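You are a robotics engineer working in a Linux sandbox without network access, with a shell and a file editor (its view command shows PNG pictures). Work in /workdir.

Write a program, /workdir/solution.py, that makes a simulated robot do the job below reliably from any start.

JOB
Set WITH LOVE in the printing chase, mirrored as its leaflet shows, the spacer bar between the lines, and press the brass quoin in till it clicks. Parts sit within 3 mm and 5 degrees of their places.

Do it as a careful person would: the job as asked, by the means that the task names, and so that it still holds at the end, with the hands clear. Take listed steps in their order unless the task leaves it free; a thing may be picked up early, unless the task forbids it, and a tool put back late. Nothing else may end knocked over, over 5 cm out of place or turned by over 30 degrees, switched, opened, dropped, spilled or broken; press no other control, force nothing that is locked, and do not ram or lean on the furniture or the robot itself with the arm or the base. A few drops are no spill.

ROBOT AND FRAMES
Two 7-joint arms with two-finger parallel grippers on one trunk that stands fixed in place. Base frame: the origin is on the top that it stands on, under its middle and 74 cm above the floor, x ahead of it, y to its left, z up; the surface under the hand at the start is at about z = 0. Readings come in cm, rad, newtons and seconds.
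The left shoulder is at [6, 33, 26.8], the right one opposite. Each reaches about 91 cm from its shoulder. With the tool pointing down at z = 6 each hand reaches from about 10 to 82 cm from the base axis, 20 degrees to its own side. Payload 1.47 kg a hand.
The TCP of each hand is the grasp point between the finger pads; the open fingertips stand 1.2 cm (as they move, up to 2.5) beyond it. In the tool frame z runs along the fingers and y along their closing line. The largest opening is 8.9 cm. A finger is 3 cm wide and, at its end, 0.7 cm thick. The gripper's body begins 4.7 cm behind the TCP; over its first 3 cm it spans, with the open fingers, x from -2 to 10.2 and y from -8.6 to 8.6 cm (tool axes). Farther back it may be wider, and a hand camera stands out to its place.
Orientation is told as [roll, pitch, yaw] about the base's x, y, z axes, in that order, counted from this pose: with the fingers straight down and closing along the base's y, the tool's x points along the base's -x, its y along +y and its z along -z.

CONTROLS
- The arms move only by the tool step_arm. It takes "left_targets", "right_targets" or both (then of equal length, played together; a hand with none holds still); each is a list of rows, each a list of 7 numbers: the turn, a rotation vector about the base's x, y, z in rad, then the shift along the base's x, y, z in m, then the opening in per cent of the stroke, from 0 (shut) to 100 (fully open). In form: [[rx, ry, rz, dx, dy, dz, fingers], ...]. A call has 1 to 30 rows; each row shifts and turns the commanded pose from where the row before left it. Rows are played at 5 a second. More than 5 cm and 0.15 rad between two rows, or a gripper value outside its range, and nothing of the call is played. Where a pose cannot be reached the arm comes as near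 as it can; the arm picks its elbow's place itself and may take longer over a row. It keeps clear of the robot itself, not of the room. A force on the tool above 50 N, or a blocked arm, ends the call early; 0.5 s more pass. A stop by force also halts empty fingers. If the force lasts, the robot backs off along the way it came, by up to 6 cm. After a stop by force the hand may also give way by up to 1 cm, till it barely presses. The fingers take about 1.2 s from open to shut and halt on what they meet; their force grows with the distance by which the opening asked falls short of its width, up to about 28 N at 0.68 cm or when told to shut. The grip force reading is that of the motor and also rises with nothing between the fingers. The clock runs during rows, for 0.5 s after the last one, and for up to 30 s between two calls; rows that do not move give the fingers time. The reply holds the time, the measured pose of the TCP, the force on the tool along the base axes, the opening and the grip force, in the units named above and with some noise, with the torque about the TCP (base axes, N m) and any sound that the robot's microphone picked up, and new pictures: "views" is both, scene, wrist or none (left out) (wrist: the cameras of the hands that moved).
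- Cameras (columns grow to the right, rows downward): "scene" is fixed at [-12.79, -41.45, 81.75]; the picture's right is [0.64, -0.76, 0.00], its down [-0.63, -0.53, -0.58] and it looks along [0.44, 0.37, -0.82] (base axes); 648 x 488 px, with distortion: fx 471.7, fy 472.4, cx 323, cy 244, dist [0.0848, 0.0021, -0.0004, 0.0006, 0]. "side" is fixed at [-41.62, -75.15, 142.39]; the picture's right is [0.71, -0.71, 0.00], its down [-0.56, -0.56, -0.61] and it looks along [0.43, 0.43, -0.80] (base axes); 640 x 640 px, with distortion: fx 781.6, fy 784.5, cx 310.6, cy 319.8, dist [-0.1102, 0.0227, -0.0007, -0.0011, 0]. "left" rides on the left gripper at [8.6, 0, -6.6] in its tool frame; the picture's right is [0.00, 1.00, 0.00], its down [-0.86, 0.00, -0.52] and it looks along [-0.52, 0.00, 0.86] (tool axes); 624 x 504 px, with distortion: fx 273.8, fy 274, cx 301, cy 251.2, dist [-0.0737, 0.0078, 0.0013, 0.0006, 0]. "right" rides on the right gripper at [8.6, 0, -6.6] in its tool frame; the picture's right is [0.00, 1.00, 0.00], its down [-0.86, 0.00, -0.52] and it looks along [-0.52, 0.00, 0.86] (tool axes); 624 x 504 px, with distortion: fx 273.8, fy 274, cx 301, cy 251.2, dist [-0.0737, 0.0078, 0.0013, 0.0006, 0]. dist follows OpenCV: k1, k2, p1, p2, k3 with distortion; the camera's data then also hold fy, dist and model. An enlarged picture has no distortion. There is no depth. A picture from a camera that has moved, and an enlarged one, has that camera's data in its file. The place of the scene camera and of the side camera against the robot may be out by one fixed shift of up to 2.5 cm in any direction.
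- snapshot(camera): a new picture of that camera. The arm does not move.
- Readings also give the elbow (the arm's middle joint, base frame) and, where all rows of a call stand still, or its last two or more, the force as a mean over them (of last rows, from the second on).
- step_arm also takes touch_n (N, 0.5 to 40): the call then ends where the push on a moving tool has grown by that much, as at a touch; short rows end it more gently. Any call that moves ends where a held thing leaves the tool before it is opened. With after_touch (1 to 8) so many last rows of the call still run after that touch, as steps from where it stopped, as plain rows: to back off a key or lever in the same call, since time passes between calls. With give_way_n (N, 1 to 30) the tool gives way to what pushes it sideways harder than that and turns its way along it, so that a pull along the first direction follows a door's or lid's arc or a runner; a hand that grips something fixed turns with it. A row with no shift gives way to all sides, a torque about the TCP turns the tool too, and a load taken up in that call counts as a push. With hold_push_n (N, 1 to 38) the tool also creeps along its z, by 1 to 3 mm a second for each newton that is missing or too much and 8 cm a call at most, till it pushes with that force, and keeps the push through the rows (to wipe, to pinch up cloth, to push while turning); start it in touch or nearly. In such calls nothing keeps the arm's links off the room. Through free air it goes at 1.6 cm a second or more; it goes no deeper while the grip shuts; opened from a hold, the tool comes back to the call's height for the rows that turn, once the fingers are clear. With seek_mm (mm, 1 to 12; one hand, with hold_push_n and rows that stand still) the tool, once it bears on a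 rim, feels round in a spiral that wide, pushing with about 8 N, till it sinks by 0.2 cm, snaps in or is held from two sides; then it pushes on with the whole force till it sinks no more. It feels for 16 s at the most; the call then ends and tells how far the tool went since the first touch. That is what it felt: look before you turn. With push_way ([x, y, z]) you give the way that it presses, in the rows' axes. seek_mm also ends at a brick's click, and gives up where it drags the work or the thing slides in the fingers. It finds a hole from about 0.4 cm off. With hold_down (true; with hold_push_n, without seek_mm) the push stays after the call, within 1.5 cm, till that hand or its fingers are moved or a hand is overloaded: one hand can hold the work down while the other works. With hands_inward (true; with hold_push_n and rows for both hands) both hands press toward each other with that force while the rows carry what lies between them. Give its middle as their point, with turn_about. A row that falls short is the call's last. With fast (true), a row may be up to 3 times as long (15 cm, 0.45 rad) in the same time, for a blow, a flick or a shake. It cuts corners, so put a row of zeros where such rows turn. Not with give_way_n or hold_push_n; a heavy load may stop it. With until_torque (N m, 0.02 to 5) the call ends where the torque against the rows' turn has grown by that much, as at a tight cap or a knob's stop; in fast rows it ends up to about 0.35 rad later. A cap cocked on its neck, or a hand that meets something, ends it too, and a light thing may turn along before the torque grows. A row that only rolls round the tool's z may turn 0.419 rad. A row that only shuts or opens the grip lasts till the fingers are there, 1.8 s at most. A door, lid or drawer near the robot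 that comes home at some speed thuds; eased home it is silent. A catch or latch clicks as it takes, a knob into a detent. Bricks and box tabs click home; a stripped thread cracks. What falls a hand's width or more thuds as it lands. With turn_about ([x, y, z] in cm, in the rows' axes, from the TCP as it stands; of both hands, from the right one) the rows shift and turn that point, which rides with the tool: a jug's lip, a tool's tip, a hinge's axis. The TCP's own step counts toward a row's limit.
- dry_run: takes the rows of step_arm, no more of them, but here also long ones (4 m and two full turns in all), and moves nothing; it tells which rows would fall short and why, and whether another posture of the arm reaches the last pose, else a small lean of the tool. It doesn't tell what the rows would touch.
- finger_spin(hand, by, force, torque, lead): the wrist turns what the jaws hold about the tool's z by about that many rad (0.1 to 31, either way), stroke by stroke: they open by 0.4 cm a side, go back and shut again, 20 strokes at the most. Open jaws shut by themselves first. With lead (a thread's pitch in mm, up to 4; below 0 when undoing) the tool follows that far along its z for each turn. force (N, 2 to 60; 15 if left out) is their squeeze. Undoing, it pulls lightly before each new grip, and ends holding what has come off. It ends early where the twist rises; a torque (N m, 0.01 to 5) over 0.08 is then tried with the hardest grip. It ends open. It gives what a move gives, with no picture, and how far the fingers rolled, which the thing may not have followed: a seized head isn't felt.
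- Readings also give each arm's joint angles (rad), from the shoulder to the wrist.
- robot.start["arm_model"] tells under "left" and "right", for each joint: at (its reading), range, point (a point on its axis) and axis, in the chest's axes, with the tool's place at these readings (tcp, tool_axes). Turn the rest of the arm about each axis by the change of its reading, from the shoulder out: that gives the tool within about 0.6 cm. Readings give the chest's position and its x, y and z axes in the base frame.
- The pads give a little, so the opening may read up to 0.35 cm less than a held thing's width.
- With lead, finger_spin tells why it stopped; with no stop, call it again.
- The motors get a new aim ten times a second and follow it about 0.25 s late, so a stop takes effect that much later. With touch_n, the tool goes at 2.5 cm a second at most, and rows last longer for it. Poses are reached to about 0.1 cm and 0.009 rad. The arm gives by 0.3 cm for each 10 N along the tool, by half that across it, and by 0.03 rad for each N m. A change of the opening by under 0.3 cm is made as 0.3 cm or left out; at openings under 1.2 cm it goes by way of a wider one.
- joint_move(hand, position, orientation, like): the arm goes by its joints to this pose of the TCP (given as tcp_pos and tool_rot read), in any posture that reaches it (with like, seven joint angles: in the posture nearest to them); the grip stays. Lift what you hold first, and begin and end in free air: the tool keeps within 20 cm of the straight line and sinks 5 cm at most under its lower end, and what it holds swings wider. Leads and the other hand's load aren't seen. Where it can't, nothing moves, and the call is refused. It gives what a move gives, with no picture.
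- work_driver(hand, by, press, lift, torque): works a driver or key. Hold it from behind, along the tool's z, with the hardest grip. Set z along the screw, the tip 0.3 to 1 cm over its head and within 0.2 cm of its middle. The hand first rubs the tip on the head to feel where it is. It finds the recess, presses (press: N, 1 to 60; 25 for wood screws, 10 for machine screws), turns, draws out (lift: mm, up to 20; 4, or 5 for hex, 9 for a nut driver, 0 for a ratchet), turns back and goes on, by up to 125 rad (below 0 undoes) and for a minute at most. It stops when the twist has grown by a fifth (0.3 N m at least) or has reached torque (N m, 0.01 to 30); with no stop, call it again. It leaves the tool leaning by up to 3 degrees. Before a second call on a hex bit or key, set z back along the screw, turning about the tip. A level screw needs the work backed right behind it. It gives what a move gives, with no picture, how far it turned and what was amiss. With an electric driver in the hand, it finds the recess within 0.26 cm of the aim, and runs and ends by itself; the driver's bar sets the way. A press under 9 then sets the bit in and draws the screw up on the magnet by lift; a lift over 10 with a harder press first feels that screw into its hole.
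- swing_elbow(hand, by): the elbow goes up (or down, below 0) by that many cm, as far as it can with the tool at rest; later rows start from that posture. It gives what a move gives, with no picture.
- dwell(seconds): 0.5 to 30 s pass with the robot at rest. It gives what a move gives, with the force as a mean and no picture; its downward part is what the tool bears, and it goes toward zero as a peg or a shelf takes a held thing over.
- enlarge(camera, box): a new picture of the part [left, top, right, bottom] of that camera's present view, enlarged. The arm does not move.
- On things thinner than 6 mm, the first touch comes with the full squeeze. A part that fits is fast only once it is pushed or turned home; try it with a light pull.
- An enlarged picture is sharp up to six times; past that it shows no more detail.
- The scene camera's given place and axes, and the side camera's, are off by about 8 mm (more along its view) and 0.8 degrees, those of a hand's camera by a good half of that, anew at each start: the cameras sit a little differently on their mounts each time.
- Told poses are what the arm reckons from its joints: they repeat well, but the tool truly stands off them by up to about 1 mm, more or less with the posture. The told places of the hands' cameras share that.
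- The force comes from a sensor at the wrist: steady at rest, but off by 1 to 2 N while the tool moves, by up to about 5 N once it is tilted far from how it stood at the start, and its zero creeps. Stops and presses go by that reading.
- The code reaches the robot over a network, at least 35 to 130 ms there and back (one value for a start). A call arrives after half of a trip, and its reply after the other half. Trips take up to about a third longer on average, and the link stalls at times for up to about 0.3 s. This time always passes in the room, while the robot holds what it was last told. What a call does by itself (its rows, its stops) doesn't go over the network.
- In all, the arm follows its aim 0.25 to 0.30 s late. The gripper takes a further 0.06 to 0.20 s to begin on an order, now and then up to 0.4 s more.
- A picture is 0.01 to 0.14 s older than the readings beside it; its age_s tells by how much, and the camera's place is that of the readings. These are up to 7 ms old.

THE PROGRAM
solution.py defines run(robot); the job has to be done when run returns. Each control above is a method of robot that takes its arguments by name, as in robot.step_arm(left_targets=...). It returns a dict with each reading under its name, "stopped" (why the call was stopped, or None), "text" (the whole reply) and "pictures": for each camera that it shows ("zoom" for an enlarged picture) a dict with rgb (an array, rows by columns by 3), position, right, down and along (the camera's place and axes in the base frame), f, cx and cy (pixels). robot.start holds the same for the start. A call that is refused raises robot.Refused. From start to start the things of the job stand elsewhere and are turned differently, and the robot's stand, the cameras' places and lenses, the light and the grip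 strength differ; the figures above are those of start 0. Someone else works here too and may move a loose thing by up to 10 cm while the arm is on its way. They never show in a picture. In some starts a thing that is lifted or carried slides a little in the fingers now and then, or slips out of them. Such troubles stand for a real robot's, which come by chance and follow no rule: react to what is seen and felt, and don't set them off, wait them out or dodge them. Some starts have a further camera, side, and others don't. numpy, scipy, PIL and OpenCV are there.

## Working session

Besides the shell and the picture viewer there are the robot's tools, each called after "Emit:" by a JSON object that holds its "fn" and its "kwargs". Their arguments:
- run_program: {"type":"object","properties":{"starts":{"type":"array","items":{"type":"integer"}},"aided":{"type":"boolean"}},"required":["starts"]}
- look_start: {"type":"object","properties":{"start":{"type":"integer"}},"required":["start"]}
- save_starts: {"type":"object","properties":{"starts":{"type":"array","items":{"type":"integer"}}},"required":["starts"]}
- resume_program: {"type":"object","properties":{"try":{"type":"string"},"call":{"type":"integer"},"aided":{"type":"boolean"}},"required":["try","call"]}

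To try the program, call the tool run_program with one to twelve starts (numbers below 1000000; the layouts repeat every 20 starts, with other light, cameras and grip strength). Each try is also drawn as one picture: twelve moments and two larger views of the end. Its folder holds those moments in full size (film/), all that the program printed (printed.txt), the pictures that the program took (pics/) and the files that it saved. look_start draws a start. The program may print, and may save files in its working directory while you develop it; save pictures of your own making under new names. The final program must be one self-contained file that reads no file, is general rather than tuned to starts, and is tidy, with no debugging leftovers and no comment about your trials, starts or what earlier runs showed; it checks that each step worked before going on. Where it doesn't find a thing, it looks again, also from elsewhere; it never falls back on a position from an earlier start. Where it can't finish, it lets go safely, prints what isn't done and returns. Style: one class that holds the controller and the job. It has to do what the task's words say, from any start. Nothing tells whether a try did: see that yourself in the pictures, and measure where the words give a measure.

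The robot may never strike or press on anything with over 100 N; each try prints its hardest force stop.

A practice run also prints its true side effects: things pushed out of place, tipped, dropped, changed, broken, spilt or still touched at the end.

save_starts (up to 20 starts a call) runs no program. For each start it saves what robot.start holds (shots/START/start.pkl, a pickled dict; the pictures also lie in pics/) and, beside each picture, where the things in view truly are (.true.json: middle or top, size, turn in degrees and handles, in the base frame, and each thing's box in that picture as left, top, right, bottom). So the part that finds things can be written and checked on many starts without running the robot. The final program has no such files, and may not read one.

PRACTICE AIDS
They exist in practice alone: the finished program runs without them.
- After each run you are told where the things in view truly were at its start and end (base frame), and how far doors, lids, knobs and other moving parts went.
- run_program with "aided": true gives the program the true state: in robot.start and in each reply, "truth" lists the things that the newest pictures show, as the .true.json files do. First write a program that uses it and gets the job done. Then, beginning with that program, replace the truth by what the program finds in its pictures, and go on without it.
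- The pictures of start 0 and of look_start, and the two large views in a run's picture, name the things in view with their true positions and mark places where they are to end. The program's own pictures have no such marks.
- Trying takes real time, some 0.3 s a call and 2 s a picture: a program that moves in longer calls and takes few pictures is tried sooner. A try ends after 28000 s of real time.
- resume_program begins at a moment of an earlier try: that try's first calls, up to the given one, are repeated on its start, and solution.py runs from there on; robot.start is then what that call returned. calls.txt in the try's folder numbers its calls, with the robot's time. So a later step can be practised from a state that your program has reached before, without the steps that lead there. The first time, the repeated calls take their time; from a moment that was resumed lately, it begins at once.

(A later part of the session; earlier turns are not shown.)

```bash
cd /workdir; sed -n 255,275p src/e_robot.py; cat src/c_parts.py; cat sv.py off.py replay.py
```

```text
        self.parts = [other for other in self.parts if other is not part]
        self.last_seen[part.name] = part.pose[:3, 3]

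    def note(self, part):
        """A part that is seen replaces what was known of it and of its place."""
        for other in self.parts:
            if part.sure and other.sure and other.name == part.name or clearance([block(part)], [block(other)]) < -0.6:
                self.forget(other)
        self.parts.append(part)

    def recheck(self, hand, part):
        """Brings a part's pose up to date, or forgets it if it isn't there."""
        view = self.look(hand, part.pose[:3, 3], np.linalg.norm(block(part)[1]) + 1.2)
        sights = [self.sight(view, block(part), part)]
        fit = fit_part(sights, part.name, part.pose)
        if fit.found and (fit.share > 0.6 or fit.sure):
            fit = seated(sights, fit, self.level_under(fit))
            part.pose, part.sure = fit.pose, part.sure or fit.sure and fit.share > 0.8
        elif fit.share > 0.5:
            self.forget(part)



# ---------------------------------------------------------------- the parts

WOOD, INK, BROWN, BRASS = 1, 2, 3, 4
# Redness and yellowness against the board's green; material 0 is the background.
TINTS = np.array([(0.0, 0.0, 0), (0.1, 0.0, 0), (0.24, 0.27, WOOD), (0.05, 0.24, WOOD), (0.2, -0.3, INK),
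                  (0.45, 0.16, BROWN), (0.2, 0.65, BRASS)], np.float32)
RELIEF = 0.25
BEVEL = 0.012
LINE_PITCH = 0.4


def arc(half_width, half_height, y, start, end):
    angles = np.radians(np.linspace(start, end, abs(end - start) // 15 + 1))
    return list(zip(half_width * np.cos(angles), y + half_height * np.sin(angles)))


def mirrored(half):
    return half + [(-x, y) for x, y in half[::-1] if x > 1e-6]


def make_shape(size, material, outline=None):
    """A block; a letter has its glyph raised on top of it."""
    half = np.array(size) / 2
    shape = Record(half=half, low=-half, high=half, material=material, outline=None, anchor=np.zeros(3))
    if outline:
        shape.outline, shape.high = np.array(outline), half - RELIEF * Z
        shape.stencil = np.zeros((250, 250), np.uint8)
        paint(shape.stencil, (shape.outline + 2.5) * 50 - 0.5, 1)
        shape.anchor = np.r_[(np.argwhere(shape.stencil).mean(0)[::-1] + 0.5) / 50 - 2.5, half[2] - RELIEF / 2]
    return shape


def make_letter(width, outline):
    return make_shape((width, 3.23, 2.33), WOOD, outline)


SHAPES = {
    "W": make_letter(4.02, mirrored([(0, 0.37), (0.5, -1.465), (1.08, -1.465), (1.86, 1.465), (1.29, 1.465),
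                                    (0.78, -0.42), (0.29, 1.465)])),
    "I": make_letter(1.41, mirrored([(0.275, -1.465), (0.275, 1.465)])),
    "T": make_letter(2.66, mirrored([(0.275, -1.465), (0.275, 0.92), (1.19, 0.92), (1.19, 1.465)])),
    "H": make_letter(2.77, mirrored([(0.69, -0.275), (0.69, -1.465), (1.24, -1.465), (1.24, 1.465), (0.69, 1.465),
                                     (0.69, 0.275)])),
    "L": make_letter(2.31, [(-1.02, -1.465), (1.02, -1.465), (1.02, 1.465), (0.47, 1.465), (0.47, -0.92), (-1.02, -0.92)]),
    "O": make_letter(3.06, arc(1.39, 1.465, 0, 0, 360) + arc(0.84, 0.92, 0, 360, 0)),
    "V": make_letter(2.97, mirrored([(0.3, -1.465), (1.34, 1.465), (0.76, 1.465), (0, -0.68)])),
    "E": make_letter(2.52, [(-1.11, -1.465), (1.11, -1.465), (1.11, 1.465), (-1.11, 1.465), (-1.11, 0.92), (0.56, 0.92),
                           (0.56, 0.275), (-0.8, 0.275), (-0.8, -0.275), (0.56, -0.275), (0.56, -0.92), (-1.11, -0.92)]),
    "U": make_letter(2.87, mirrored(arc(1.29, 1.215, -0.25, -90, 0) + [(1.29, 1.465), (0.74, 1.465)]
                                    + arc(0.73, 0.655, -0.25, 0, -90))),
    "Y": make_letter(3.19, mirrored([(0.275, -1.465), (0.275, -0.09), (1.46, 1.465), (0.79, 1.465), (0, 0.44)])),
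    "spacer": make_shape((10.82, 1.6, 1.4), BROWN),
    "quoin": make_shape((1.36, 7.86, 2.0), BRASS),
}
LETTERS = [name for name, shape in SHAPES.items() if shape.outline is not None]
RESTS = [turn(np.pi / 2 * np.array(axis)) for axis in ((0, 0, 0), X, -X, Y, -Y, 2 * Y)]
LOOSE = np.array([1.0, 1.0, 0.6, 0.3, 0.3, 0.3])
SEATED = np.array([1.0, 1.0, 1e-3, 1e-4, 1e-4, 0.3])


def block(part, margin=0.0):
    return part.pose, SHAPES[part.name].half + margin


def materials(rgb, white):
    """Each pixel's material, and the warmth of its colour."""
    tint = tints(np.float32(rgb) * np.float32(90 / white))
    nearest = np.argmin([cv2.magnitude(tint[..., 0] - red, tint[..., 1] - yellow) for red, yellow, _ in TINTS], axis=0)
    return np.uint8(TINTS[:, 2])[nearest], tint @ np.float32([0.5, 1.0])


def as_shown(shape, labels):
    """Dull or glaring brass has the colour of wood, and deep wood that of brass."""
    return labels if shape.material == BROWN else np.where((labels == WOOD) | (labels == BRASS), shape.material, labels)


def appearance(shape, poses, eye, rays):
    """The material that each ray meets first, for each of these poses of a part."""
    axes = np.float32(poses[:, :3, :3].swapaxes(1, 2))
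    origins = axes @ np.float32(eye - poses[:, :3, 3])[..., None]
    steps = axes @ np.float32(rays.T) + np.float32(1e-7)
    one, other = ((np.float32(limit)[:, None] - origins) / steps for limit in (shape.low, shape.high))
    enter = np.minimum(one, other).max(1)
    enter[enter > np.maximum(one, other).min(1)] = np.inf
    shown = np.uint8(np.isfinite(enter)) * np.uint8(shape.material)
    if shape.outline is not None:
        for height in np.float32(shape.half[2] - RELIEF * np.array([0.0, 0.45, 0.9])):
            length = (height - origins[:, 2]) / steps[:, 2]
            cells = np.clip((origins[:, :2] + length[:, None] * steps[:, :2] + 2.5) * 50, 0, 249).astype(np.int16)
            shown[(shape.stencil[cells[:, 1], cells[:, 0]] > 0) & (length < enter)] = INK
    return shown


def patch(view, free, point, radius, step):
    """Rays step apart through a disc round a point, with the material seen; -1 where it is hidden."""
    eye = view.pose[:3, 3]
    across = unit(np.cross(point - eye, view.pose[:3, 1]))
    ticks = np.arange(-radius, radius + step / 2, step)
    grid = np.array(np.meshgrid(ticks, ticks)).reshape(2, -1).T
    targets = point + grid[np.hypot(*grid.T) <= radius] @ [across, unit(np.cross(point - eye, across))]
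    columns, rows = np.round(project(view, targets)).astype(int).T
    inside = (rows >= 0) & (rows < free.shape[0]) & (columns >= 0) & (columns < free.shape[1])
    rows, columns = rows * inside, columns * inside
    return unit(targets - eye), np.where(inside & (free[rows, columns] > 0), np.int8(view.labels[rows, columns]), -1)


def gain(shown, seen):
    """How much of the picture a part explains, less what it gets wrong; the glyph counts double."""
    worth = np.where(shown == seen, 1, -1) * np.where((shown == INK) | (seen == INK), 2, 1)
    return (worth * ((shown > 0) & (seen >= 0))).sum(-1)


def areas(view, free, shape, pose, step=0.06):
    """In square cm: the gain, the part, what shows of it, what of that is right, and the same two for the glyph."""
    rays, seen = patch(view, free, pose[:3, 3], np.linalg.norm(shape.half) + 0.3, step)
    shown, seen = appearance(shape, pose[None], view.pose[:3, 3], rays)[0], as_shown(shape, seen)
    shows = (shown > 0) & (seen >= 0)
    inked, right = shows & ((shown == INK) | (seen == INK)), shows & (shown == seen)
    return np.r_[gain(shown, seen), np.sum([shown > 0, shows, right, inked, inked & right], axis=1)] * step ** 2


def facing(view, pose):
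    """The cosine of the angle at which the camera sees a part's top."""
    return unit(view.pose[:3, 3] - pose[:3, 3]) @ pose[:3, 2]


def shows_lines(view, free, pose):
    """Whether the quoin's grip lines show on the face that this pose has for its top."""
    along = np.arange(-2.5, 2.5, 0.05) * LINE_PITCH
    points = np.stack(np.meshgrid([-0.3, 0, 0.3], along, SHAPES["quoin"].half[2]), -1)[:, :, 0]
    pixels = project(view, carry(pose, points))
    light = np.log(sample(np.float32(view.rgb), pixels).mean(1) + 8)
    ripple = np.abs(np.exp(2j * np.pi * along / LINE_PITCH) @ light).max() / len(along)
    return facing(view, pose) > 0.25 and sample(free, pixels).min() > 0.99 and ripple > 0.04


def part_edges(shape, eye):
    """The edges that show from a point in the part's frame: 0 outline, 1 crease, 2 glyph."""
    edges = []
    for axis, signs in product(range(3), product((-1, 1), repeat=2)):
        way, others = np.eye(3)[axis], [k for k in range(3) if k != axis]
        normals = np.eye(3)[others] * np.array(signs)[:, None]
        corner = np.where(normals.sum(0) > 0, shape.high, shape.low) * (1 - way)
        fronts = normals @ unit(eye - corner)
        if fronts.max() > 0 and not 0 < fronts.min() < 0.2:
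            spots = np.arange(shape.low[axis] + 0.25, shape.high[axis] - 0.2, 0.15)
            edges += [(*corner + spot * way - BEVEL * normals.sum(0), *way, *normals.sum(0), fronts.min() > 0)
                      for spot in spots]
    if shape.outline is not None and unit(eye - shape.half * Z)[2] > 0.2:
        flat, ways, outward = along_outline(shape.outline, 0.12, 0.1)
        heights = shape.half[2] - RELIEF * (((eye[:2] - flat) * outward[:, :2]).sum(1) > 0)
        edges += list(np.c_[flat, heights, ways, outward, np.full(len(flat), 2)])
    edges = np.array(edges)
    return edges[:, :3], edges[:, 3:6], edges[:, 6:9], edges[:, 9].astype(int)


def sight_part(view, free, shape, pose, reach):
    """Looks for a part's edges within reach of where this pose has them.

    Gives the sighting, and how many points of the glyph's edge were found and looked for.
    Glare pales the colours, so a step in warmth counts as well as a change of material.
    """
    eye, axes = view.pose[:3, 3], pose[:3, :3].T
    points, ways, outward, kinds = part_edges(shape, carry(inverse(pose), eye))
    world = carry(pose, points)
    flank = unit(np.cross(ways @ axes, world - eye))
    flank *= np.where((flank * (outward @ axes)).sum(1) < 0, -1, 1)[:, None]
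    scale = view.f / np.linalg.norm(eye - pose[:3, 3])
    lag = int(np.clip(0.06 * scale, 2, 5))
    offsets = np.arange(-round(max(reach * scale, 2)) - lag, round(max(reach * scale, 2)) + lag + 1.0)
    labels = as_shown(shape, view.labels)
    layers = np.float32(np.dstack([labels == shape.material, labels == INK, view.warmth, free]))
    cuts, pixels, normals = cross_sections(view, layers, world, ways @ axes, flank, offsets)
    colours = cross_sections(view, np.float32(view.rgb), world, ways @ axes, flank, offsets)[0]
    steep = np.linalg.norm(gaussian_filter1d(colours, 1.0, axis=1, order=1, mode="nearest"), axis=2)[:, lag:-lag]
    body, ink, warmth, shows = np.moveaxis(cuts[:, :-2 * lag], 2, 0)
    body_out, ink_out, warmth_out, shows_out = np.moveaxis(cuts[:, 2 * lag:], 2, 0)
    warmer, cooler = (np.clip(sign * (warmth - warmth_out) / 0.06 - 1.3, 0, 1) for sign in (1, -1))
    gates = [np.maximum(body, warmer * (1 - ink)) * (1 - body_out - ink_out), body * body_out,
             np.maximum(ink, cooler * (1 - body)) * (1 - ink_out)]
    shows = np.minimum(shows, shows_out) > 0.99
    curves = np.sqrt(steep * np.maximum(np.choose(kinds[:, None], gates), 0) * shows)
    found, strength = peaks(curves * (1 - 0.3 * (offsets[lag:-lag] / offsets[-lag - 1]) ** 2), offsets[lag:-lag])
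    good = strength > np.where(kinds == 1, 2.0, 1.4)
    glyph = (kinds == 2) & shows.all(1)
    return (view, points[good], (pixels + found[:, None] * normals)[good], normals[good]), (sum(glyph & good), sum(glyph))


def fit_part(sights, name, pose, spread=LOOSE):
    """Fits a part to some pictures, each with its free pixels, and tells how well that went.

    found: it is there. sure: its glyph or its grip lines show, so its name and its top are known.
    match: how many of its edge points lie on edges.
    """
    shape, prior, misses = SHAPES[name], pose, np.zeros(0)
    for reach in (0.5, 0.35, 0.25, 0.15, 0.08):
        sightings, tallies = zip(*(sight_part(view, free, shape, pose, reach) for view, free in sights))
        if sum(len(sighting[1]) for sighting in sightings) < 12:
            break
        pose, misses = settle(pose, sightings, prior, spread, reach / 2.5)
    traced, glyph = np.sum(tallies, axis=0)
    score, whole, shows, right, inked, inked_right = sum(areas(view, free, shape, pose) for view, free in sights)
    coloured = right > 0.82 * shows and inked_right >= 0.75 * inked - 0.25 * len(sights)
    found = shows > 0.25 * whole and (coloured or traced > max(30, 0.85 * glyph) and right > 0.4 * shows)
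    if name == "spacer":
        sure = True
        score *= 1.04 if abs(pose[2, 2]) > 0.9 else 1.0
    elif name == "quoin":
        sure = any(shows_lines(view, free, pose) for view, free in sights)
        score *= 1.3 if sure else 1.0 - 0.02 * sum(facing(view, pose) > 0.25 for view, _ in sights)
    else:
        sure = inked_right > 0.8 and any(facing(view, pose) > 0.5 for view, _ in sights)
    return Record(name=name, pose=pose, score=score, match=np.sum(np.abs(misses) < 0.03), share=shows / max(whole, 1e-3),
                  found=found, sure=found and sure)


def upward(pose):
    """The axis of a part that points most nearly up, in its own frame."""
    axis = np.abs(pose[2, :3]).argmax()
    return np.eye(3)[axis] * np.sign(pose[2, axis])


def seated(sights, part, level):
    """A part that lies about flat on this level is fitted again as resting there, which is more exact."""
    up, way = upward(part.pose), part.pose[:3, 3] - sights[0][0].pose[:3, 3]
    drop = part.pose[2, 3] - level - np.abs(up) @ SHAPES[part.name].half
    lean = np.cross(part.pose[:3, :3] @ up, Z)
    if drop > 0.03 * np.linalg.norm(way) or np.linalg.norm(lean) > 0.3:
        return part
    fit = fit_part(sights, part.name, nudged(part.pose, np.r_[-way * drop / way[2], lean]), SEATED)
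    as_good = fit.score > 0.9 * part.score if np.linalg.norm(lean) < 0.08 else fit.match > 0.7 * part.match
    return fit if fit.found and as_good else part


def best_fit(sights, options, count=6):
    """Fits the most promising of some (gain, name, pose) and gives the best."""
    options = sorted(options, key=lambda option: -option[0])[:count]
    return max((fit_part(sights, name, pose) for _, name, pose in options), key=lambda part: part.score)


def look_alikes(sights, part):
    """Every (gain, name, pose) that would fill about the same space as this part."""
    size, options = SHAPES[part.name].half, []
    for name, rest, quarter in product(LETTERS if part.name in LETTERS else [part.name], RESTS, range(4)):
        axes = turn(quarter * np.pi / 2 * Z) @ rest
        alike = np.abs(np.abs(axes) @ SHAPES[name].half - size).max() < 0.35
        if alike and (name in LETTERS or axes.diagonal()[size.argmax()] > 0.5):
            pose = part.pose @ frame(axes=axes)
            options.append((sum(areas(view, free, SHAPES[name], pose, 0.1)[0] for view, free in sights), name, pose))
    return options


def patches(view, mask, least):
    """The middle pixel, the place and the radius of each patch of the mask that has least square cm."""
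    mask = cv2.morphologyEx(np.uint8(mask), cv2.MORPH_CLOSE, np.ones((3, 3), np.uint8))
    _, _, stats, middles = cv2.connectedComponentsWithStats(mask)
    for (_, _, width, height, area), pixel in zip(stats[1:], middles[1:]):
        point = on_level(view, pixel, 1.8)
        scale = view.f / carry(inverse(view.pose), point)[2]
        if area > least * scale ** 2:
            yield pixel, point, np.hypot(width, height) / 2 / scale


def guesses(view, free, name, pixel, by_glyph, ground):
    """Likely poses, with their gains, for a part whose middle or glyph shows at this pixel."""
    shape, eye = SHAPES[name], view.pose[:3, 3]
    tilts = [np.eye(3)] + [turn(0.35 * turn(angle * Z) @ X) for angle in np.radians(np.arange(0, 360, 60)) if by_glyph]
    rests = [tilt @ RESTS[0] for tilt in tilts] + RESTS[1:]
    if shape.outline is None:
        rests = [RESTS[0], RESTS[1 if name == "spacer" else 3]]
    yaws = np.arange(0, 360, 15) if shape.outline is not None else np.arange(0, 180, 4)
    axes = np.array([turn(yaw * Z) @ rest for rest in rests for yaw in np.radians(yaws)])
    anchors = axes @ (shape.anchor * by_glyph)
    heights = ground + np.abs(axes[:, 2]) @ shape.half + anchors[:, 2]
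    poses = np.tile(np.eye(4), (len(axes), 1, 1))
    poses[:, :3, :3], poses[:, :3, 3] = axes, on_level(view, pixel, heights[:, None]) - anchors
    rays, seen = patch(view, free, on_level(view, pixel, ground + 1.5), max(3.4, shape.half.max() + 0.6), 0.22)
    gains = gain(appearance(shape, poses, eye, rays), as_shown(shape, seen)).reshape(len(rests), -1)
    best = gains.argmax(1) + np.arange(len(rests)) * len(yaws)
    return [(gains.flat[k], name, poses[k]) for k in best]
import sys
exec(open('/workdir/off.py').read())
L,_=load(sys.argv[1]); N=[int(x) for x in sys.argv[2].split(',')]
sc=float(sys.argv[3]) if len(sys.argv)>3 else 1
show.sheet([shown(L,n) for n in N],'/workdir/v/s.png',min(len(N),int(3/sc)),sc,['%d %s'%(n,L[n].by[0]) for n in N])
import glob,pickle,json,show,os
src=''.join(open(f).read() for f in sorted(glob.glob('/workdir/src/*.py')))
exec(compile(src,'main','exec'))
np.set_printoptions(suppress=True,precision=3,linewidth=170)
def mkview(p,mount=np.eye(4),opening=8.88):
    told=frame(p['position'],Rotation.from_matrix(np.array([p['right'],p['down'],p['along']]).T).as_matrix())
    tool=told@inverse(frame(CAMERA_PLACE,CAMERA_AXES))
    return Record(rgb=p['rgb'],told=told,pose=told@mount,f=p['f'],centre=np.array([p['cx'],p['cy']]),fingers=finger_boxes(tool,opening),tool=tool)
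def load(run):
    L,tr=pickle.load(open(f'/workdir/runs/{run}/log.pkl','rb'))
    out=[]
    for n,d in enumerate(L):
        d=dict(d); d['rgb']=cv2.imdecode(d.pop('jpg'),1); d['n']=n; out.append(Record(**d))
    return out,tr
RUNS=[os.path.basename(os.path.dirname(f)) for f in sorted(glob.glob('/workdir/runs/00[67]*/log.pkl'))]
def draw(v,name,pose,im=None,c=(0,255,0)):
    im=v.rgb.copy() if im is None else im
    pts,_,_,k=part_edges(SHAPES[name],carry(inverse(pose),v.pose[:3,3]))
    for p in project(v,carry(pose,pts)): cv2.circle(im,tuple(np.int32(np.round(p))),1,c,-1)
    return im
def state(v):
    """a Typesetter as it stood when this view was taken"""
    s=Typesetter.__new__(Typesetter); s.parts=[Record(name=n,pose=p,sure=u) for n,p,u in v.parts]
    s.chase,s.board,s.leaflet=v.chase,v.board,v.leaflet; s.doubts=[]; s.last_seen={}; s.held=v.held and Record(**v.held)
    if v.white is not None: v.labels,v.warmth=materials(v.rgb,v.white)
    return s
def shown(L,n):
    """view n with what was believed just after it"""
    v=L[n]; w=L[min(n+1,len(L)-1)]; im=v.rgb.copy()
    for name,p,u in w.parts: draw(v,name,p,im)
    if w.held and v.held: draw(v,w.held['name'],v.tool@inverse(w.held['grip']),im,(0,255,255))
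    if v.by[0]=='recheck_chase':
        for p in project(v,carry(w.chase,chase_edges(carry(inverse(w.chase),v.pose[:3,3]))[0])): cv2.circle(im,tuple(np.int32(np.round(p))),1,(255,0,0),-1)
    return im
"""replay.py RUN [n,n,...]: redo recheck / see_held on logged views"""
import sys
exec(open('/workdir/off.py').read())
L,_=load(sys.argv[1]); N=[int(x) for x in sys.argv[2].split(',')] if len(sys.argv)>2 else range(len(L))
def offplace(s,part): return min((difference(inverse(s.chase)@part.pose@t,PLACES[part.name]) for t in twins(part.name)),key=lambda d:np.linalg.norm(d[3:]))*[1,1,1,57,57,57]
_fp=fit_part; FITS=[]
def fit_part(*a):
    f=_fp(*a); FITS.append(f); return f
for n in N:
    v=L[n]; s=state(v); s.look=lambda *a:v; s.tool=lambda h:v.tool; FITS.clear()
    d=lambda:' | '.join('%s sc%.1f m%d sh%.2f'%('ok' if f.found else 'NO',f.score,f.match,f.share) for f in FITS)
    if v.by[0]=='recheck':
        part=min(s.parts,key=lambda p:np.linalg.norm(p.pose[:3,3]-v.point)); s.recheck(v.hand,part)
        print(n,part.name,offplace(s,part) if s.in_chase(part.pose[:3,3]) and part.name in PLACES else part.pose[:3,3],d())
    if v.by[0]=='see_held':
        s.now={v.hand+'_opening':s.held.width}; g=s.held.grip; s.see_held(v.hand)
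        print(n,'held',s.held.name,s.held.grip[:3,3],difference(s.held.grip,g)*[1,1,1,57,57,57],d())
```

```bash
cd /workdir; python sv.py 011_start142 177,188 1.0 >/dev/null 2>&1; ls v | head
```

```text
a.png
b.png
c4.png
c7.png
m.png
s.png
```

View /workdir/v/s.png

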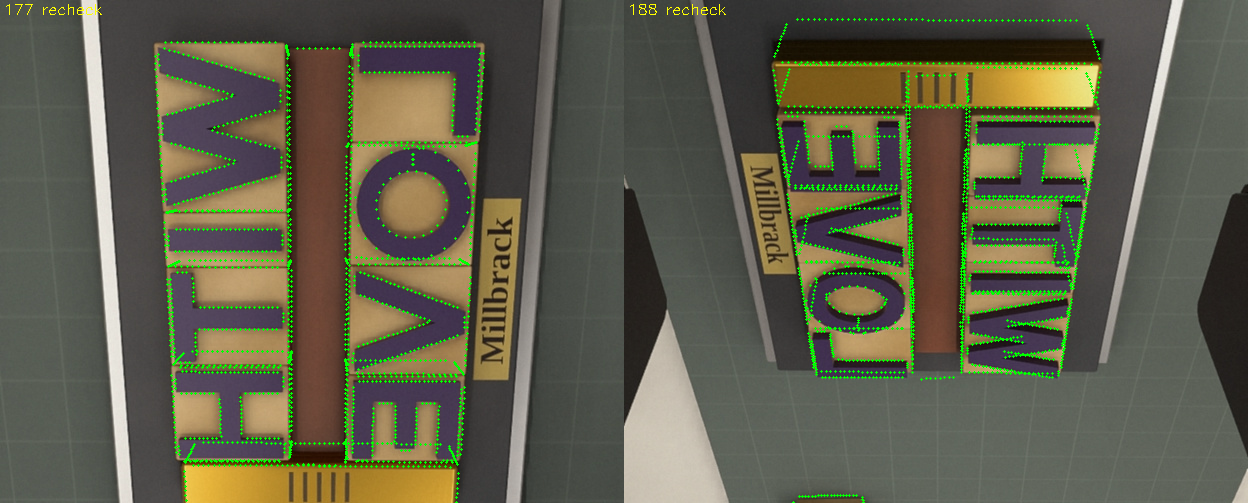

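```bash
cd /workdir; sed -n '/advance spacer/,$p' runs/011_start4/printed.txt | cut -c1-175 | grep -v "move True" | head -90
```

```text
 277.8  advance spacer
 277.8   park left
 284.6   plan <spacer [ 39.99 -18.97   1.3 ] yaw 90.0 tilt 0.0> (right, <aim3 open 3.2 gap 0.45 grip [0.   0.   2.25]>, [29.96  2.29  1.99] yaw 90.2 tilt 0.2)
 298.1   held #82 True (np.True_, array([-0.04,  0.01, -0.15,  0.02, -0.81,  0.12])) open 1.6
 298.1   set_in right [0. 0. 0.] yaw 180.0 tilt 0.0
 302.4    held #83 True (np.True_, array([ 0.02, -0.01, -0.02,  0.02, -0.52,  0.06])) open 1.6
 302.4    chase #84 True [30.05  3.    0.03] yaw -90.0 tilt 0.4
 312.6    let_go right
 316.9     chase #85 True [30.06  3.    0.03] yaw -90.0 tilt 0.1
 316.9     recheck #86 spacer off [-0.04 -1.53 -0.    0.08  0.04 -0.11]
 316.9   -> True
 316.9   push_spacer right
 329.1    review right
 333.2     chase #88 True [30.07  2.98 -0.03] yaw -90.0 tilt 0.1
 333.2     recheck #89 W off [ 0.    0.01 -0.    0.1   0.08  0.08]
 333.2     recheck #90 I off [0.   0.02 0.   0.1  0.08 0.08]
 333.2     recheck #91 T off [0.01 0.02 0.   0.1  0.08 0.17]
 333.2     recheck #92 H off [ 0.    0.02  0.01  0.1   0.08 -0.02]
 333.2     recheck #93 LOST <spacer [28.58  2.29  1.97] yaw 89.9 tilt 0.0>
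 333.2     note #95 <spacer [30.13  2.3   1.97] yaw 90.1 tilt 0.0> share 0.98
 333.2  advance L
 333.2   park right
 340.9   park left
 346.8   plan <L [ 13.79 -24.53   1.16] yaw 106.8 tilt 0.0> (right, <aim0 open 3.9 gap 0.61 grip [ 0.   -0.71  2.29]>, [ 37.05 -17.02   1.77] yaw -180.0 tilt 0.0)
 355.1   move False  at [ 27.27 -15.54   6.47] miss [ 0.01 -0.02  3.05 -0.36  0.07 -0.14] F [-0.6, -1.0, -0.6] open 3.87
 358.1  advance L
 358.1   park right
 365.4   park left
 369.9   plan <L [ 13.88 -24.48   1.16] yaw 107.1 tilt 0.0> (right, <aim0 open 3.9 gap 0.61 grip [ 0.   -0.71  2.29]>, [ 37.05 -17.02   1.77] yaw -180.0 tilt 0.0)
 385.2   held #102 True (np.True_, array([-0.01, -0.21, -0.05,  0.4 ,  0.13,  0.07])) open 2.3
 385.2   set_aside right [ 37.05 -17.02   1.77] yaw -180.0 tilt 0.0
 390.4    held #103 True (np.True_, array([ 0.04,  0.  ,  0.02, -0.  ,  0.1 , -0.04])) open 2.3
 394.8    move False stopped in row 12 (right han at [19.08  6.93  4.09] miss [ 0.01 -0.01  0.26 -0.    0.05 -0.02] F [-1.0, -0.7, 0.7] open 2.27
 395.9    let_go right
 400.2  advance L
 400.2   plan <L [ 37.03 -17.03   1.77] yaw -179.6 tilt 0.0> (right, <aim3 open 4.8 gap 0.80 grip [0.   0.   2.84]>, [27.67 -2.08  2.45] yaw -90.0 tilt 0.1)
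 414.3   held #108 True (np.True_, array([-0.11,  0.05,  0.02, -0.15, -1.15, -0.05])) open 3.2
 414.3   set_in right [0. 0. 0.] yaw 0.0 tilt 0.0
 418.9    held #109 True (np.True_, array([ 0.01, -0.03, -0.03, -0.13,  0.18, -0.02])) open 3.2
 418.9    chase #110 True [29.99  3.03  0.06] yaw -90.0 tilt 0.3
 431.3    let_go right
 435.6     chase #111 True [30.01  3.06  0.01] yaw -90.0 tilt 0.1
 435.6     recheck #112 L off [-0.03  0.05  0.    0.05 -0.07  0.09]
 435.6   -> True
 435.6  advance O
 435.6   park right
 445.1   park left
 448.0   park right
 453.5   plan <O [18.63 21.6   1.47] yaw -171.1 tilt 13.1> (left, <aim0 open 4.8 gap 0.59 grip [-0.7   0.    2.25]>, [25.04 20.98  1.77] yaw 90.0 tilt 0.0)
 468.0   held #116 True (np.True_, array([ 0.06,  0.  , -0.14, -0.  , -1.34,  0.  ])) open 3.2
 468.0   set_aside left [25.04 20.98  1.77] yaw 90.0 tilt 0.0
 473.5    held #117 True (np.True_, array([-0.02, -0.11,  0.1 , -0.1 ,  0.32,  0.11])) open 3.2
 479.2    let_go left
 483.6  advance O
 483.6   plan <O [25.13 20.81  1.76] yaw 89.9 tilt 0.0> (left, <aim3 open 4.8 gap 0.80 grip [ 0.32 -0.    2.84]>, [27.6   0.69  2.48] yaw 90.0 tilt 0.1)
 495.5   held #122 True (np.True_, array([-0.03, -0.08,  0.07, -0.15, -0.3 ,  0.28])) open 3.2
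 495.5   set_in left [0. 0. 0.] yaw 180.0 tilt 0.0
 498.7    held #123 True (np.True_, array([ 0.  , -0.  ,  0.01, -0.08, -0.04, -0.05])) open 3.2
 498.7    chase #124 True [29.9   3.09 -0.07] yaw -89.9 tilt 0.1
 512.3    let_go left
 516.6     chase #125 True [29.87  3.16 -0.13] yaw -89.9 tilt 0.4
 516.6     recheck #126 spacer off [-0.03  0.11  0.   -9.13  0.39  0.17]
 516.6     recheck #127 L off [ 0.01  0.02  0.03  0.07 -0.37 -0.16]
 516.6     recheck #128 O off [ 0.01  0.01  0.01  0.07 -0.37  0.04]
 516.6   -> True
 516.6  advance spacer
Stopped: no hand can take the spacer.
 516.6  park left
Not set: spacer, V, E, quoin - the quoin is not locked.
cpu 54 views 130
                                                                                                                                                                               
```

```bash
cd /workdir; sed -n '/advance L/,$p' runs/011_start16/printed.txt | cut -c1-175 | grep -v "move True" | head -90
```

```text
 382.3  advance L
 382.3   park right
 390.7   park left
 396.2   plan <L [  3.85 -21.95   1.16] yaw -66.7 tilt 0.0> (right, <aim0 open 4.8 gap 0.60 grip [-0.7   0.    2.25]>, [31.97 -8.04  1.77] yaw -90.0 tilt 0.0)
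 407.0   move False  at [ 29.15 -21.4    6.33] miss [-0.01  0.03  3.03  0.07 -0.15  0.06] F [-0.2, -0.1, 0.1] open 4.9
 410.0  advance L
 410.0   park right
 419.8   park left
 424.7   plan <L [  3.92 -21.83   1.17] yaw -66.6 tilt 0.0> (right, <aim0 open 4.8 gap 0.60 grip [-0.7   0.    2.25]>, [31.97 -8.04  1.77] yaw -90.0 tilt 0.0)
 434.9   move False  at [ 29.18 -21.34   6.31] miss [ 0.02  0.03  3.01  0.    0.   -0.18] F [-0.1, -0.2, 0.3] open 4.9
 438.0  advance L
 438.0   park right
 447.8   park left
 453.0   plan <L [  3.95 -21.84   1.17] yaw -66.6 tilt 0.0> (right, <aim0 open 4.8 gap 0.60 grip [-0.7   0.    2.25]>, [31.97 -8.04  1.77] yaw -90.0 tilt 0.0)
 463.2   move False  at [ 29.24 -21.31   6.31] miss [ 0.06 -0.03  3.01 -0.26 -0.11 -0.05] F [0.4, 0.0, 0.4] open 4.9
 466.2  advance L
 466.2   park right
 475.9   park left
 481.7   plan <L [  3.95 -21.81   1.17] yaw -66.6 tilt 0.0> (right, <aim0 open 4.8 gap 0.60 grip [-0.7   0.    2.25]>, [31.97 -8.04  1.77] yaw -90.0 tilt 0.0)
 492.3   move False  at [ 29.11 -21.38   6.18] miss [ 0.    0.05  2.88 -0.17 -0.19 -0.16] F [0.0, 0.0, 0.1] open 4.9
 495.4  advance L
 495.4   park right
 505.2   park left
 511.0   plan <L [  3.95 -21.85   1.17] yaw -66.6 tilt 0.0> (right, <aim0 open 4.8 gap 0.60 grip [-0.7   0.    2.25]>, [31.97 -8.04  1.77] yaw -90.0 tilt 0.0)
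 521.4   move False  at [ 29.16 -21.33   6.11] miss [ 0.04  0.03  2.81 -0.11  0.25  0.1 ] F [0.1, -0.2, 0.2] open 4.9
 524.4  advance L
 524.4   park right
 534.2   park left
 538.9   plan <L [  3.93 -21.81   1.17] yaw -66.6 tilt 0.0> (right, <aim0 open 4.8 gap 0.60 grip [-0.7   0.    2.25]>, [31.97 -8.04  1.77] yaw -90.0 tilt 0.0)
 555.7   held #126 True (np.True_, array([ 0.  , -0.03, -0.06,  0.03, -0.57,  0.06])) open 3.2
 555.7   set_aside right [31.97 -8.04  1.77] yaw -90.0 tilt 0.0
 559.6    held #127 True (np.True_, array([-0.03,  0.02,  0.02, -0.03,  0.92, -0.04])) open 3.2
 564.4    move False stopped in row 12 (right han at [15.32  6.94  4.05] miss [ 0.    0.02  0.28  0.17 -0.38  0.12] F [-0.1, -0.3, 0.8] open 3.2
 565.6    let_go right
Stopped: too many attempts at L.
 570.4  park right
Not set: L, O, V, E, quoin - the quoin is not locked.
cpu 58 views 130
                                                                                                                                                                               
```

```bash
cd /workdir; grep -n "" runs/011_start16/calls.txt | awk -F'[ ,]+' '1' | grep -n " 40[0-9]\.[0-9]\| 39[5-9]\.[0-9]" | cut -c1-260 | head -20; head -3 runs/011_start16/calls.txt | cut -c1-300
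```

```text
307:307:307 396.2 s step_arm
308:308:308 396.3 s dry_run
309:309:309 396.4 s dry_run
310:310:310 396.5 s dry_run
311:311:311 396.5 s dry_run
312:312:312 396.6 s dry_run
313:313:313 396.7 s dry_run
314:314:314 396.8 s dry_run
315:315:315 396.9 s dry_run
316:316:316 397.1 s dry_run
317:317:317 397.2 s dry_run
318:318:318 403.9 s step_arm
319:319:319 404.0 s enlarge
320:320:320 404.3 s enlarge
321:321:321 406.1 s step_arm
322:322:322 407.0 s step_arm
323:323:323 408.2 s step_arm
1 1.3 s step_arm
2 6.7 s step_arm
3 8.6 s joint_move
```

```bash
cd /workdir; cat > solution.py <<'EOF'
import numpy as np
def run(robot):
    s=robot.start
    print(s['text'])
    op=100*4.8/8.89
    rows=[[0,0,0,0,0,-0.0043,op]]*7+[[0,0,0,0,0,0,op]]
    print(robot.dry_run(right_targets=rows)['text'])
    r=robot.step_arm(right_targets=rows,touch_n=6)
    print(repr(r['stopped'])); print(r['text'])
    r=robot.step_arm(right_targets=rows[:4],touch_n=6)
    print(repr(r['stopped'])); print(r['text'])
EOF
```

```text
(no output)
```

Emit:
{"fn": "resume_program", "kwargs": {"try": "011_start16", "call": 321, "aided": true}}

```text
start 16: the program ran to its end; ended at 408 s after 3 calls; force stops 0; side effects: none; picture: runs/012_start16/film.png
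truly, at the start (base frame, cm): wooden w letter middle [31.0, 39.3, 1.8], turned -75.0 degrees; wooden i letter middle [31.0, -11.0, 1.8], turned -161.0 degrees; wooden t letter middle [24.0, -20.2, 1.8], turned 79.0 degrees; wooden h letter middle [19.0, 29.0, 1.8], turned 90.0 degrees; wooden l letter middle [3.9, -21.8, 1.2], turned -67.0 degrees; wooden o letter middle [13.8, 11.9, 1.5], turned -83.0 degrees; wooden v letter middle [25.0, -15.4, 1.8], turned -176.0 degrees; wooden e letter middle [35.4, 4.1, 1.8], turned -113.0 degrees; brown spacer bar middle [35.0, -14.0, 1.3], turned -90.0 degrees; brass spring quoin middle [35.0, 30.0, 1.6], turned 0.0 degrees; greeting leaflet middle [53.0, 14.6, 13.3], turned -87.0 degrees; iron printing chase middle [25.0, 8.0, 1.5], turned -90.0 degrees; type project board middle [27.0, 8.0, 0.3], turned -90.0 degrees; wooden u letter middle [20.0, -14.3, 1.8], turned -88.0 degrees; wooden y letter middle [20.0, 37.1, 1.8], turned -89.0 degrees
truly, at the end (base frame, cm): wooden w letter middle [27.5, 3.8, 2.5], turned -90.0 degrees; wooden i letter middle [27.5, 6.5, 2.5], turned 90.0 degrees; wooden t letter middle [27.5, 8.6, 2.5], turned -90.0 degrees; wooden h letter middle [27.5, 11.3, 2.5], turned -90.0 degrees; wooden l letter middle [3.9, -21.8, 1.2], turned -67.0 degrees; wooden o letter middle [13.8, 11.9, 1.5], turned -84.0 degrees; wooden v letter middle [25.0, -15.4, 1.8], turned -176.0 degrees; wooden e letter middle [35.4, 4.1, 1.8], turned -113.0 degrees; brown spacer bar middle [25.1, 7.2, 2.0], turned -90.0 degrees; brass spring quoin middle [35.0, 30.0, 1.6], turned 0.0 degrees; wooden u letter middle [20.0, -14.3, 1.8], turned -88.0 degrees; wooden y letter middle [20.0, 37.1, 1.8], turned -89.0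 degrees; iron printing chase middle [25.0, 8.0, 1.5], turned -90.0 degrees; type project board middle [27.0, 8.0, 0.3], turned -90.0 degrees; sealed card blank case middle [54.0, 81.0, 4.7], turned -93.0 degrees
, 1.166, -1.004]
left_elbow: [0.5, 29.21, 55.81]
right_tcp_pos: [3.67, -21.19, 6.41]
right_tool_rot: [0.003, -0.302, -1.161]
right_ft_force: [0.0, -0.3, 0.2]
right_mean force: [-0.47, 0.32, -0.47]
right_torque: [0.07, -0.01, 0.02]
right_opening: 4.9
right_grip_force: 0.1
right_joint angles: [1.574, -0.862, 0.407, 3.161, 0.276, 1.124, -0.34]
right_elbow: [4.01, -52.11, 49.5]
right joints allow a turn about the tool's z of: [0.0, -0.873]
chest position: [0.01, -0.01, 26.79]
chest axes: [[1.0, 0.0, 0.0], [0.0, 1.0, 0.0], [0.0, 0.0, 1.0]]
right hand would fall short: row 1, 2, 3, 4, 5, 6, 7 (row 1: the arm would meet the robot's body; short by 0.4 cm and 0.0 rad; another posture of the arm reaches the last pose)
None
time_s: 407.1
left_tcp_pos: [33.99, 55.01, 24.98]
left_tool_rot: [-0.003, 0.003, 2.794]
left_ft_force: [0.2, 0.6, 0.0]
left_torque: [-0.1, 0.02, 0.0]
left_opening: 8.87
left_grip_force: 0.0
left_joint angles: [-0.634, -0.405, -0.03, 2.374, -0.012, 1.166, -1.004]
left_elbow: [0.5, 29.21, 55.81]
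right_tcp_pos: [3.67, -21.18, 6.41]
right_tool_rot: [0.004, -0.3, -1.16]
right_ft_force: [-0.2, 0.0, 0.1]
right_torque: [0.03, -0.04, 0.03]
right_opening: 4.9
right_grip_force: 0.0
right_joint angles: [1.574, -0.864, 0.407, 3.161, 0.276, 1.124, -0.342]
right_elbow: [4.01, -52.11, 49.5]
right hand out of reach, approached as far as the arm can: row 1 (row 1: the arm would meet the robot's body; short by 0.4 cm and 0.0 rad)
right joints allow a turn about the tool's z of: [0.0, -0.873]
chest position: [0.01, -0.01, 26.79]
chest axes: [[1.0, 0.0, 0.0], [0.0, 1.0, 0.0], [0.0, 0.0, 1.0]]
None
time_s: 407.9
left_tcp_pos: [33.99, 55.01, 24.98]
left_tool_rot: [-0.003, 0.003, 2.794]
left_ft_force: [0.1, 0.6, -0.2]
left_torque: [-0.1, 0.01, 0.0]
left_opening: 8.87
left_grip_force: 0.2
left_joint angles: [-0.634, -0.405, -0.03, 2.374, -0.012, 1.166, -1.004]
left_elbow: [0.5, 29.21, 55.81]
right_tcp_pos: [3.67, -21.19, 6.41]
right_tool_rot: [0.004, -0.3, -1.16]
right_ft_force: [-0.2, -0.2, 0.1]
right_torque: [0.04, -0.03, 0.03]
right_opening: 4.9
right_grip_force: 0.1
right_joint angles: [1.574, -0.864, 0.407, 3.161, 0.276, 1.124, -0.342]
right_elbow: [4.01, -52.11, 49.5]
right hand out of reach, approached as far as the arm can: row 1 (row 1: the arm would meet the robot's body; short by 0.4 cm and 0.0 rad)
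right joints allow a turn about the tool's z of: [0.0, -0.873]
chest position: [0.01, -0.01, 26.79]
chest axes: [[1.0, 0.0, 0.0], [0.0, 1.0, 0.0], [0.0, 0.0, 1.0]]
```

```bash
cd /workdir; python sv.py 011_start142 157,158,166 0.9 >/dev/null 2>&1; cat src/b_pictures.py
```

```text
# ---------------------------------------------------------------- pictures

def project(view, points):
    local = carry(inverse(view.pose), points)
    return local[..., :2] / np.maximum(local[..., 2:], 0.3) * view.f + view.centre


def on_level(view, pixels, height):
    """Where the rays through these pixels meet a level plane."""
    flat = (np.asarray(pixels, float) - view.centre) / view.f
    rays = np.concatenate([flat, np.ones_like(flat[..., :1])], axis=-1) @ view.pose[:3, :3].T
    return view.pose[:3, 3] + rays * (height - view.pose[2, 3]) / np.minimum(rays[..., 2:], -1e-3)


def sample(image, pixels):
    """The image's values at these pixels, zero outside it."""
    where = np.float32(pixels).reshape(len(pixels), -1, 2)
    values = cv2.remap(image, where, None, cv2.INTER_LINEAR)
    return values.reshape(pixels.shape[:-1] + image.shape[2:])


def paint(image, pixels, value):
    cv2.fillPoly(image, [np.int32(np.round(pixels * 8))], value, shift=3)


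def open_view(view, boxes):
    """1 where none of these boxes fills the picture, else 0."""
    free = np.ones(view.rgb.shape[:2], np.float32)
    border = np.float32(rectangle(-2, free.shape[1] + 2, -2, free.shape[0] + 2))
    for solid in boxes:
        points = corners(solid)
        depths = carry(inverse(view.pose), points)[:, 2] - 1.5
        cuts = [points[i] + (points[k] - points[i]) * depths[i] / (depths[i] - depths[k])
                for i, k in combinations(range(8), 2) if depths[i] * depths[k] < 0]
        if cuts or depths[0] > 0:
            hull = cv2.convexHull(np.float32(project(view, [*points[depths > 0], *cuts])))
            area, shown = cv2.intersectConvexConvex(hull, border)
            if area > 0:
                paint(free, shown[:, 0], 0)
    return free


def tints(rgb):
    """Redness and yellowness, as log ratios that don't depend on the brightness."""
    logs = np.log(cv2.GaussianBlur(np.float32(rgb), (0, 0), 0.7) + 8)
    return logs[..., :2] - logs[..., 1:]


def cross_sections(view, image, points, ways, outward, offsets):
    """The image across each edge point, from inside to outside, with the pixels and normals."""
    pixels = project(view, points)
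    tangents = unit(project(view, points + 0.01 * ways) - pixels)
    normals = tangents[:, ::-1] * (1, -1)
    normals *= np.where(((project(view, points + 0.01 * outward) - pixels) * normals).sum(1) < 0, -1, 1)[:, None]
    across = pixels[:, None] + offsets[:, None] * normals[:, None]
    return sum(sample(image, across + k * tangents[:, None]) for k in (-1.5, 0, 1.5)) / 3, pixels, normals


def peaks(curves, offsets):
    """Place and height of each curve's top; the height is 0 where the top is at an end."""
    rows, best = np.arange(len(curves)), curves.argmax(1)
    middle = np.clip(best, 1, curves.shape[1] - 2)
    before, top, after = (curves[rows, middle + k] for k in (-1, 0, 1))
    fine = np.clip((after - before) / np.maximum(2 * (2 * top - before - after), 1e-9), -0.5, 0.5)
    return offsets[middle] + fine * (offsets[1] - offsets[0]), np.where(best == middle, top, 0)


def settle(pose, sightings, prior, spread, scatter):
    """Moves a pose till its edge points lie on the edges seen.

    A sighting is (view, points in the pose's frame, pixels seen, normals). spread tells how far
    the pose may stray from prior, scatter (cm) from where on an edge counts as a wrong one.
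    Gives the pose and each point's miss in cm.
    """
    for _ in range(4):
        slopes, misses = [], []
        for view, points, seen, normals in sightings:
            world = carry(pose, points)
            local = carry(inverse(view.pose), world)
            flat = local[:, :2] / local[:, 2:]
            way = np.c_[normals, -(normals * flat).sum(1)] @ view.pose[:3, :3].T
            slopes.append(np.c_[way, np.cross(world - pose[:3, 3], way)])
            misses.append((((seen - view.centre) / view.f - flat) * normals).sum(1) * local[:, 2])
        slopes, misses = np.vstack(slopes), np.concatenate(misses)
        weights = 1 / (1 + (misses / scatter) ** 2) ** 2 / (3 * scatter) ** 2
        hold = np.diag(1 / np.square(spread)) if np.ndim(spread) == 1 else spread
        step = np.linalg.solve(slopes.T @ (slopes * weights[:, None]) + hold,
                               slopes.T @ (weights * misses) + hold @ difference(prior, pose))
        pose = nudged(pose, step)
    return pose, misses - slopes @ step


# ---------------------------------------------------------------- the chase in a picture

def spot_chase(view, near, span, yaws):
    """The pose within span of a point that looks most like the chase, and how well it does."""
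    scale, pad = 5, 12
    ticks = np.arange(-(span + pad) * scale, (span + pad) * scale + 1) / scale
    plan = np.stack([*np.meshgrid(ticks + near[0], ticks + near[1]), np.full((len(ticks),) * 2, RIM_Z)], -1)
    pixels = project(view, plan)
    light = np.log(cv2.blur(np.float32(view.rgb).mean(2), (3, 3)) + 20)
    tint = tints(view.rgb)
    image = sample(np.dstack([light, tint[..., 1] - 0.5 * tint[..., 0]]), pixels)
    free = sample(open_view(view, view.fingers), pixels) > 0.99
    image[~free] = np.median(image[free], axis=0)
    eye = view.pose[:3, 3]

    def drawn(outline, height, yaw):
        points = raised(outline, height) @ turn(yaw * Z).T + np.r_[near[:2], 0]
        points += (eye - points) * (RIM_Z - height) / (eye[2] - height)
        return np.float32((points[:, :2] - near[:2] + pad) * scale)

    best = (-1.0, None)
    for yaw in yaws:
        pattern = np.zeros((2 * pad * scale + 1,) * 2 + (2,), np.float32)
        rim, well = ([drawn(centred(half), z, yaw) for z in (BED_Z, RIM_Z)] for half in (RIM, WELL))
        paint(pattern, drawn(centred(BED), BED_Z, yaw), (0.5, 0))
        paint(pattern, cv2.convexHull(np.vstack(rim))[:, 0], (-0.5, 0))
        paint(pattern, cv2.intersectConvexConvex(*well)[1][:, 0], (0.7, 0))
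        paint(pattern, drawn(rectangle(*BRASS_STRIP), BED_Z, yaw), (0.3, 0.8))
        paint(pattern, drawn(rectangle(*NAME_PLATE), RIM_Z, yaw), (0.4, 0.7))
        _, score, _, where = cv2.minMaxLoc(cv2.matchTemplate(image, pattern, cv2.TM_CCOEFF_NORMED))
        if score > best[0]:
            best = (score, frame([*(np.array(where) / scale - span + near[:2]), 0], turn(yaw * Z)))
    return best[::-1]


def chase_edges(eye):
    """The chase's edges that show from a point in its frame, and how the picture changes across them."""
    edges = []
    for name, outline, height in (("well", centred(WELL), RIM_Z), ("rim", centred(RIM), RIM_Z),
                                  ("bed", centred(BED), BED_Z - 0.04), ("plate", rectangle(*NAME_PLATE), RIM_Z + 0.05),
                                  ("strip", rectangle(*BRASS_STRIP), BED_Z + 0.01)):
        flat, ways, outward = along_outline(outline, 0.25, 0.2)
        points = raised(flat, height)
        facing = ((eye - points) * outward).sum(1) / (eye[2] - height)
        at_rim, at_bed = (np.abs(points + (eye - points) * (z - height) / (eye[2] - height))[:, :2]
                          for z in (RIM_Z, BED_Z))
        change = np.tile({"plate": (0.0, -1.0), "strip": (0.0, -1.0), "bed": (-1.0, 0.0)}.get(name, (1.0, 0.0)),
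                         (len(points), 1))
        if name == "well":
            change[facing > 0] *= -1
            shows = (facing > 0) | (facing < -0.2)
        elif name == "rim":
            shows = (facing < 0) & (at_bed < BED - 0.2).all(1)
        elif name == "bed":
            shows = (at_rim > RIM + 0.2).any(1)
        else:
            shows = (at_rim < WELL - 0.15).all(1) | (name == "plate")
        edges.append([item[shows] for item in (points, ways, outward, change)])
    return [np.vstack(items) for items in zip(*edges)]


def fit_chase(view, chase, spread, hidden_by=(), reaches=(0.45, 0.25, 0.12, 0.08)):
    """The chase's pose from its edges in one picture, and the share of them that was found."""
    rgb = np.float32(view.rgb)
    image = np.dstack([rgb.mean(2), rgb[..., :2].mean(2) - rgb[..., 2], open_view(view, view.fingers + list(hidden_by))])
    prior, share = chase, 0.0
    for reach in reaches:
        points, ways, outward, change = chase_edges(carry(inverse(chase), view.pose[:3, 3]))
        scale = view.f / np.linalg.norm(view.pose[:3, 3] - carry(chase, RIM_Z * Z))
        offsets = np.linspace(-1, 1, 25) * max(reach * scale, 3.0)
        axes = chase[:3, :3].T
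        cuts, pixels, normals = cross_sections(view, image, carry(chase, points), ways @ axes, outward @ axes, offsets)
        rise = gaussian_filter1d((cuts[..., :2] * change[:, None]).sum(2), max(1.0, 0.8 / (offsets[1] - offsets[0])),
                                 axis=1, order=1, mode="nearest") / (offsets[1] - offsets[0])
        found, strength = peaks(rise, offsets)
        free = cuts[..., 2].min(1) > 0.99
        good = free & (strength > 2.0)
        if good.sum() < 30:
            return prior, 0.0
        seen = pixels + found[:, None] * normals
        chase, misses = settle(chase, [(view, points[good], seen[good], normals[good])], prior, spread, reach / 2.5)
        share = (np.abs(misses) < 0.05).sum() / free.sum()
    return chase, share


def find_chase(view, near, span, yaws):
    """The chase's pose in a picture that shows most of it, or None."""
    rough, _ = spot_chase(view, near, span, yaws)
    for offset in product((0, -0.6, 0.6), repeat=2):
        chase, share = fit_chase(view, shifted(rough, [*offset, 0]), np.repeat([1.0, 0.03], 3))
        if share > 0.82:
            return chase
    return None


def board_colour(view, chase):
    """The colour that this camera gives the board, round the chase."""
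    flat = np.vstack([along_outline(centred(BED + margin), 0.3, 0)[0] for margin in (1.5, 2.5, 3.5)])
    pixels = project(view, carry(chase, raised(flat, BOARD_Z)))
    return np.median(sample(view.rgb, pixels)[sample(open_view(view, view.fingers), pixels) > 0.99], axis=0)


def solve_mount(sights):
    """How a hand camera truly sits on its mount, and where the chase is for that hand.

    A sight is (the camera's told pose, the chase's pose in the camera's frame).
    """
    first = sights[0][0] @ sights[0][1]

    def unpack(values):
        return frame(values[:3], turn(values[3:6])), frame([*values[6:8], 0], turn(values[8] * Z))

    def misses(values):
        mount, chase = unpack(values)
        each = [difference(told @ mount @ seen, chase) / np.repeat([0.05, 0.003], 3) for told, seen in sights]
        return np.r_[np.ravel(each), values[:3] / 0.5, values[3:6] / 0.01]

    start = np.r_[np.zeros(6), first[:2, 3], np.arctan2(first[1, 0], first[0, 0])]
    result = least_squares(misses, start, loss="soft_l1", f_scale=2.0)
    return (*unpack(result.x), np.median(np.abs(result.fun)))


# ---------------------------------------------------------------- the leaflet in two pictures

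def matched_points(first, second):
    """The places of the details that two pictures have in common."""
    sift = cv2.SIFT_create(contrastThreshold=0.02)
    (keys, marks), (other_keys, other_marks) = (
        sift.detectAndCompute(cv2.cvtColor(view.rgb, cv2.COLOR_RGB2GRAY), np.uint8(open_view(view, view.fingers)))
        for view in (first, second))
    if min(len(keys), len(other_keys)) < 2:
        return np.zeros((0, 3))
    pairs = [best for best, rival in cv2.BFMatcher().knnMatch(marks, other_marks, 2) if best.distance < 0.8 * rival.distance]
    pixels = np.reshape([(keys[pair.queryIdx].pt, other_keys[pair.trainIdx].pt) for pair in pairs], (-1, 2, 2))
    one, other = (unit(np.c_[(pixels[:, k] - view.centre) / view.f, np.ones(len(pixels))]) @ view.pose[:3, :3].T
                  for k, view in enumerate((first, second)))
    baseline, normal = second.pose[:3, 3] - first.pose[:3, 3], np.cross(one, other)
    lengths = (np.cross(baseline, other) * normal).sum(1) / np.maximum((normal ** 2).sum(1), 1e-9)
    meet = (np.abs(unit(normal) @ baseline) < 0.25) & (lengths > 15) & (lengths < 70)
    return (first.pose[:3, 3] + lengths[:, None] * one)[meet]


def find_leaflet(first, second):
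    """The leaflet's sheet as a box, from the plane that its print lies in; None if there is none."""
    points = matched_points(first, second)
    points = points[points[:, 2] > 2.5]
    if len(points) < 25:
        return None
    trios = points[np.random.default_rng(0).integers(len(points), size=(400, 3))]
    normals = unit(np.cross(trios[:, 1] - trios[:, 0], trios[:, 2] - trios[:, 0]))
    near = np.abs(((points - trios[:, :1]) * normals[:, None]).sum(2)) < 0.3
    points = points[near[np.argmax(near.sum(1) * (np.abs(np.abs(normals[:, 2]) - 0.5) < 0.3))]]
    if len(points) < 25:
        return None
    middle = points.mean(0)
    front = np.linalg.svd(points - middle, full_matrices=False)[2][2]
    front *= np.sign(front[2])
    right = unit(np.cross(Z, front))
    up = np.cross(front, right)
    sheet = frame(middle - up * middle[2] / up[2], np.c_[right, up, front])
    along = (points - middle) @ right
    slack = max(1.0, LEAFLET[0] - np.ptp(along))
    return box(sheet, (along.min() - slack, 0, -0.4), (along.max() + slack, LEAFLET[1], 0.1))
```

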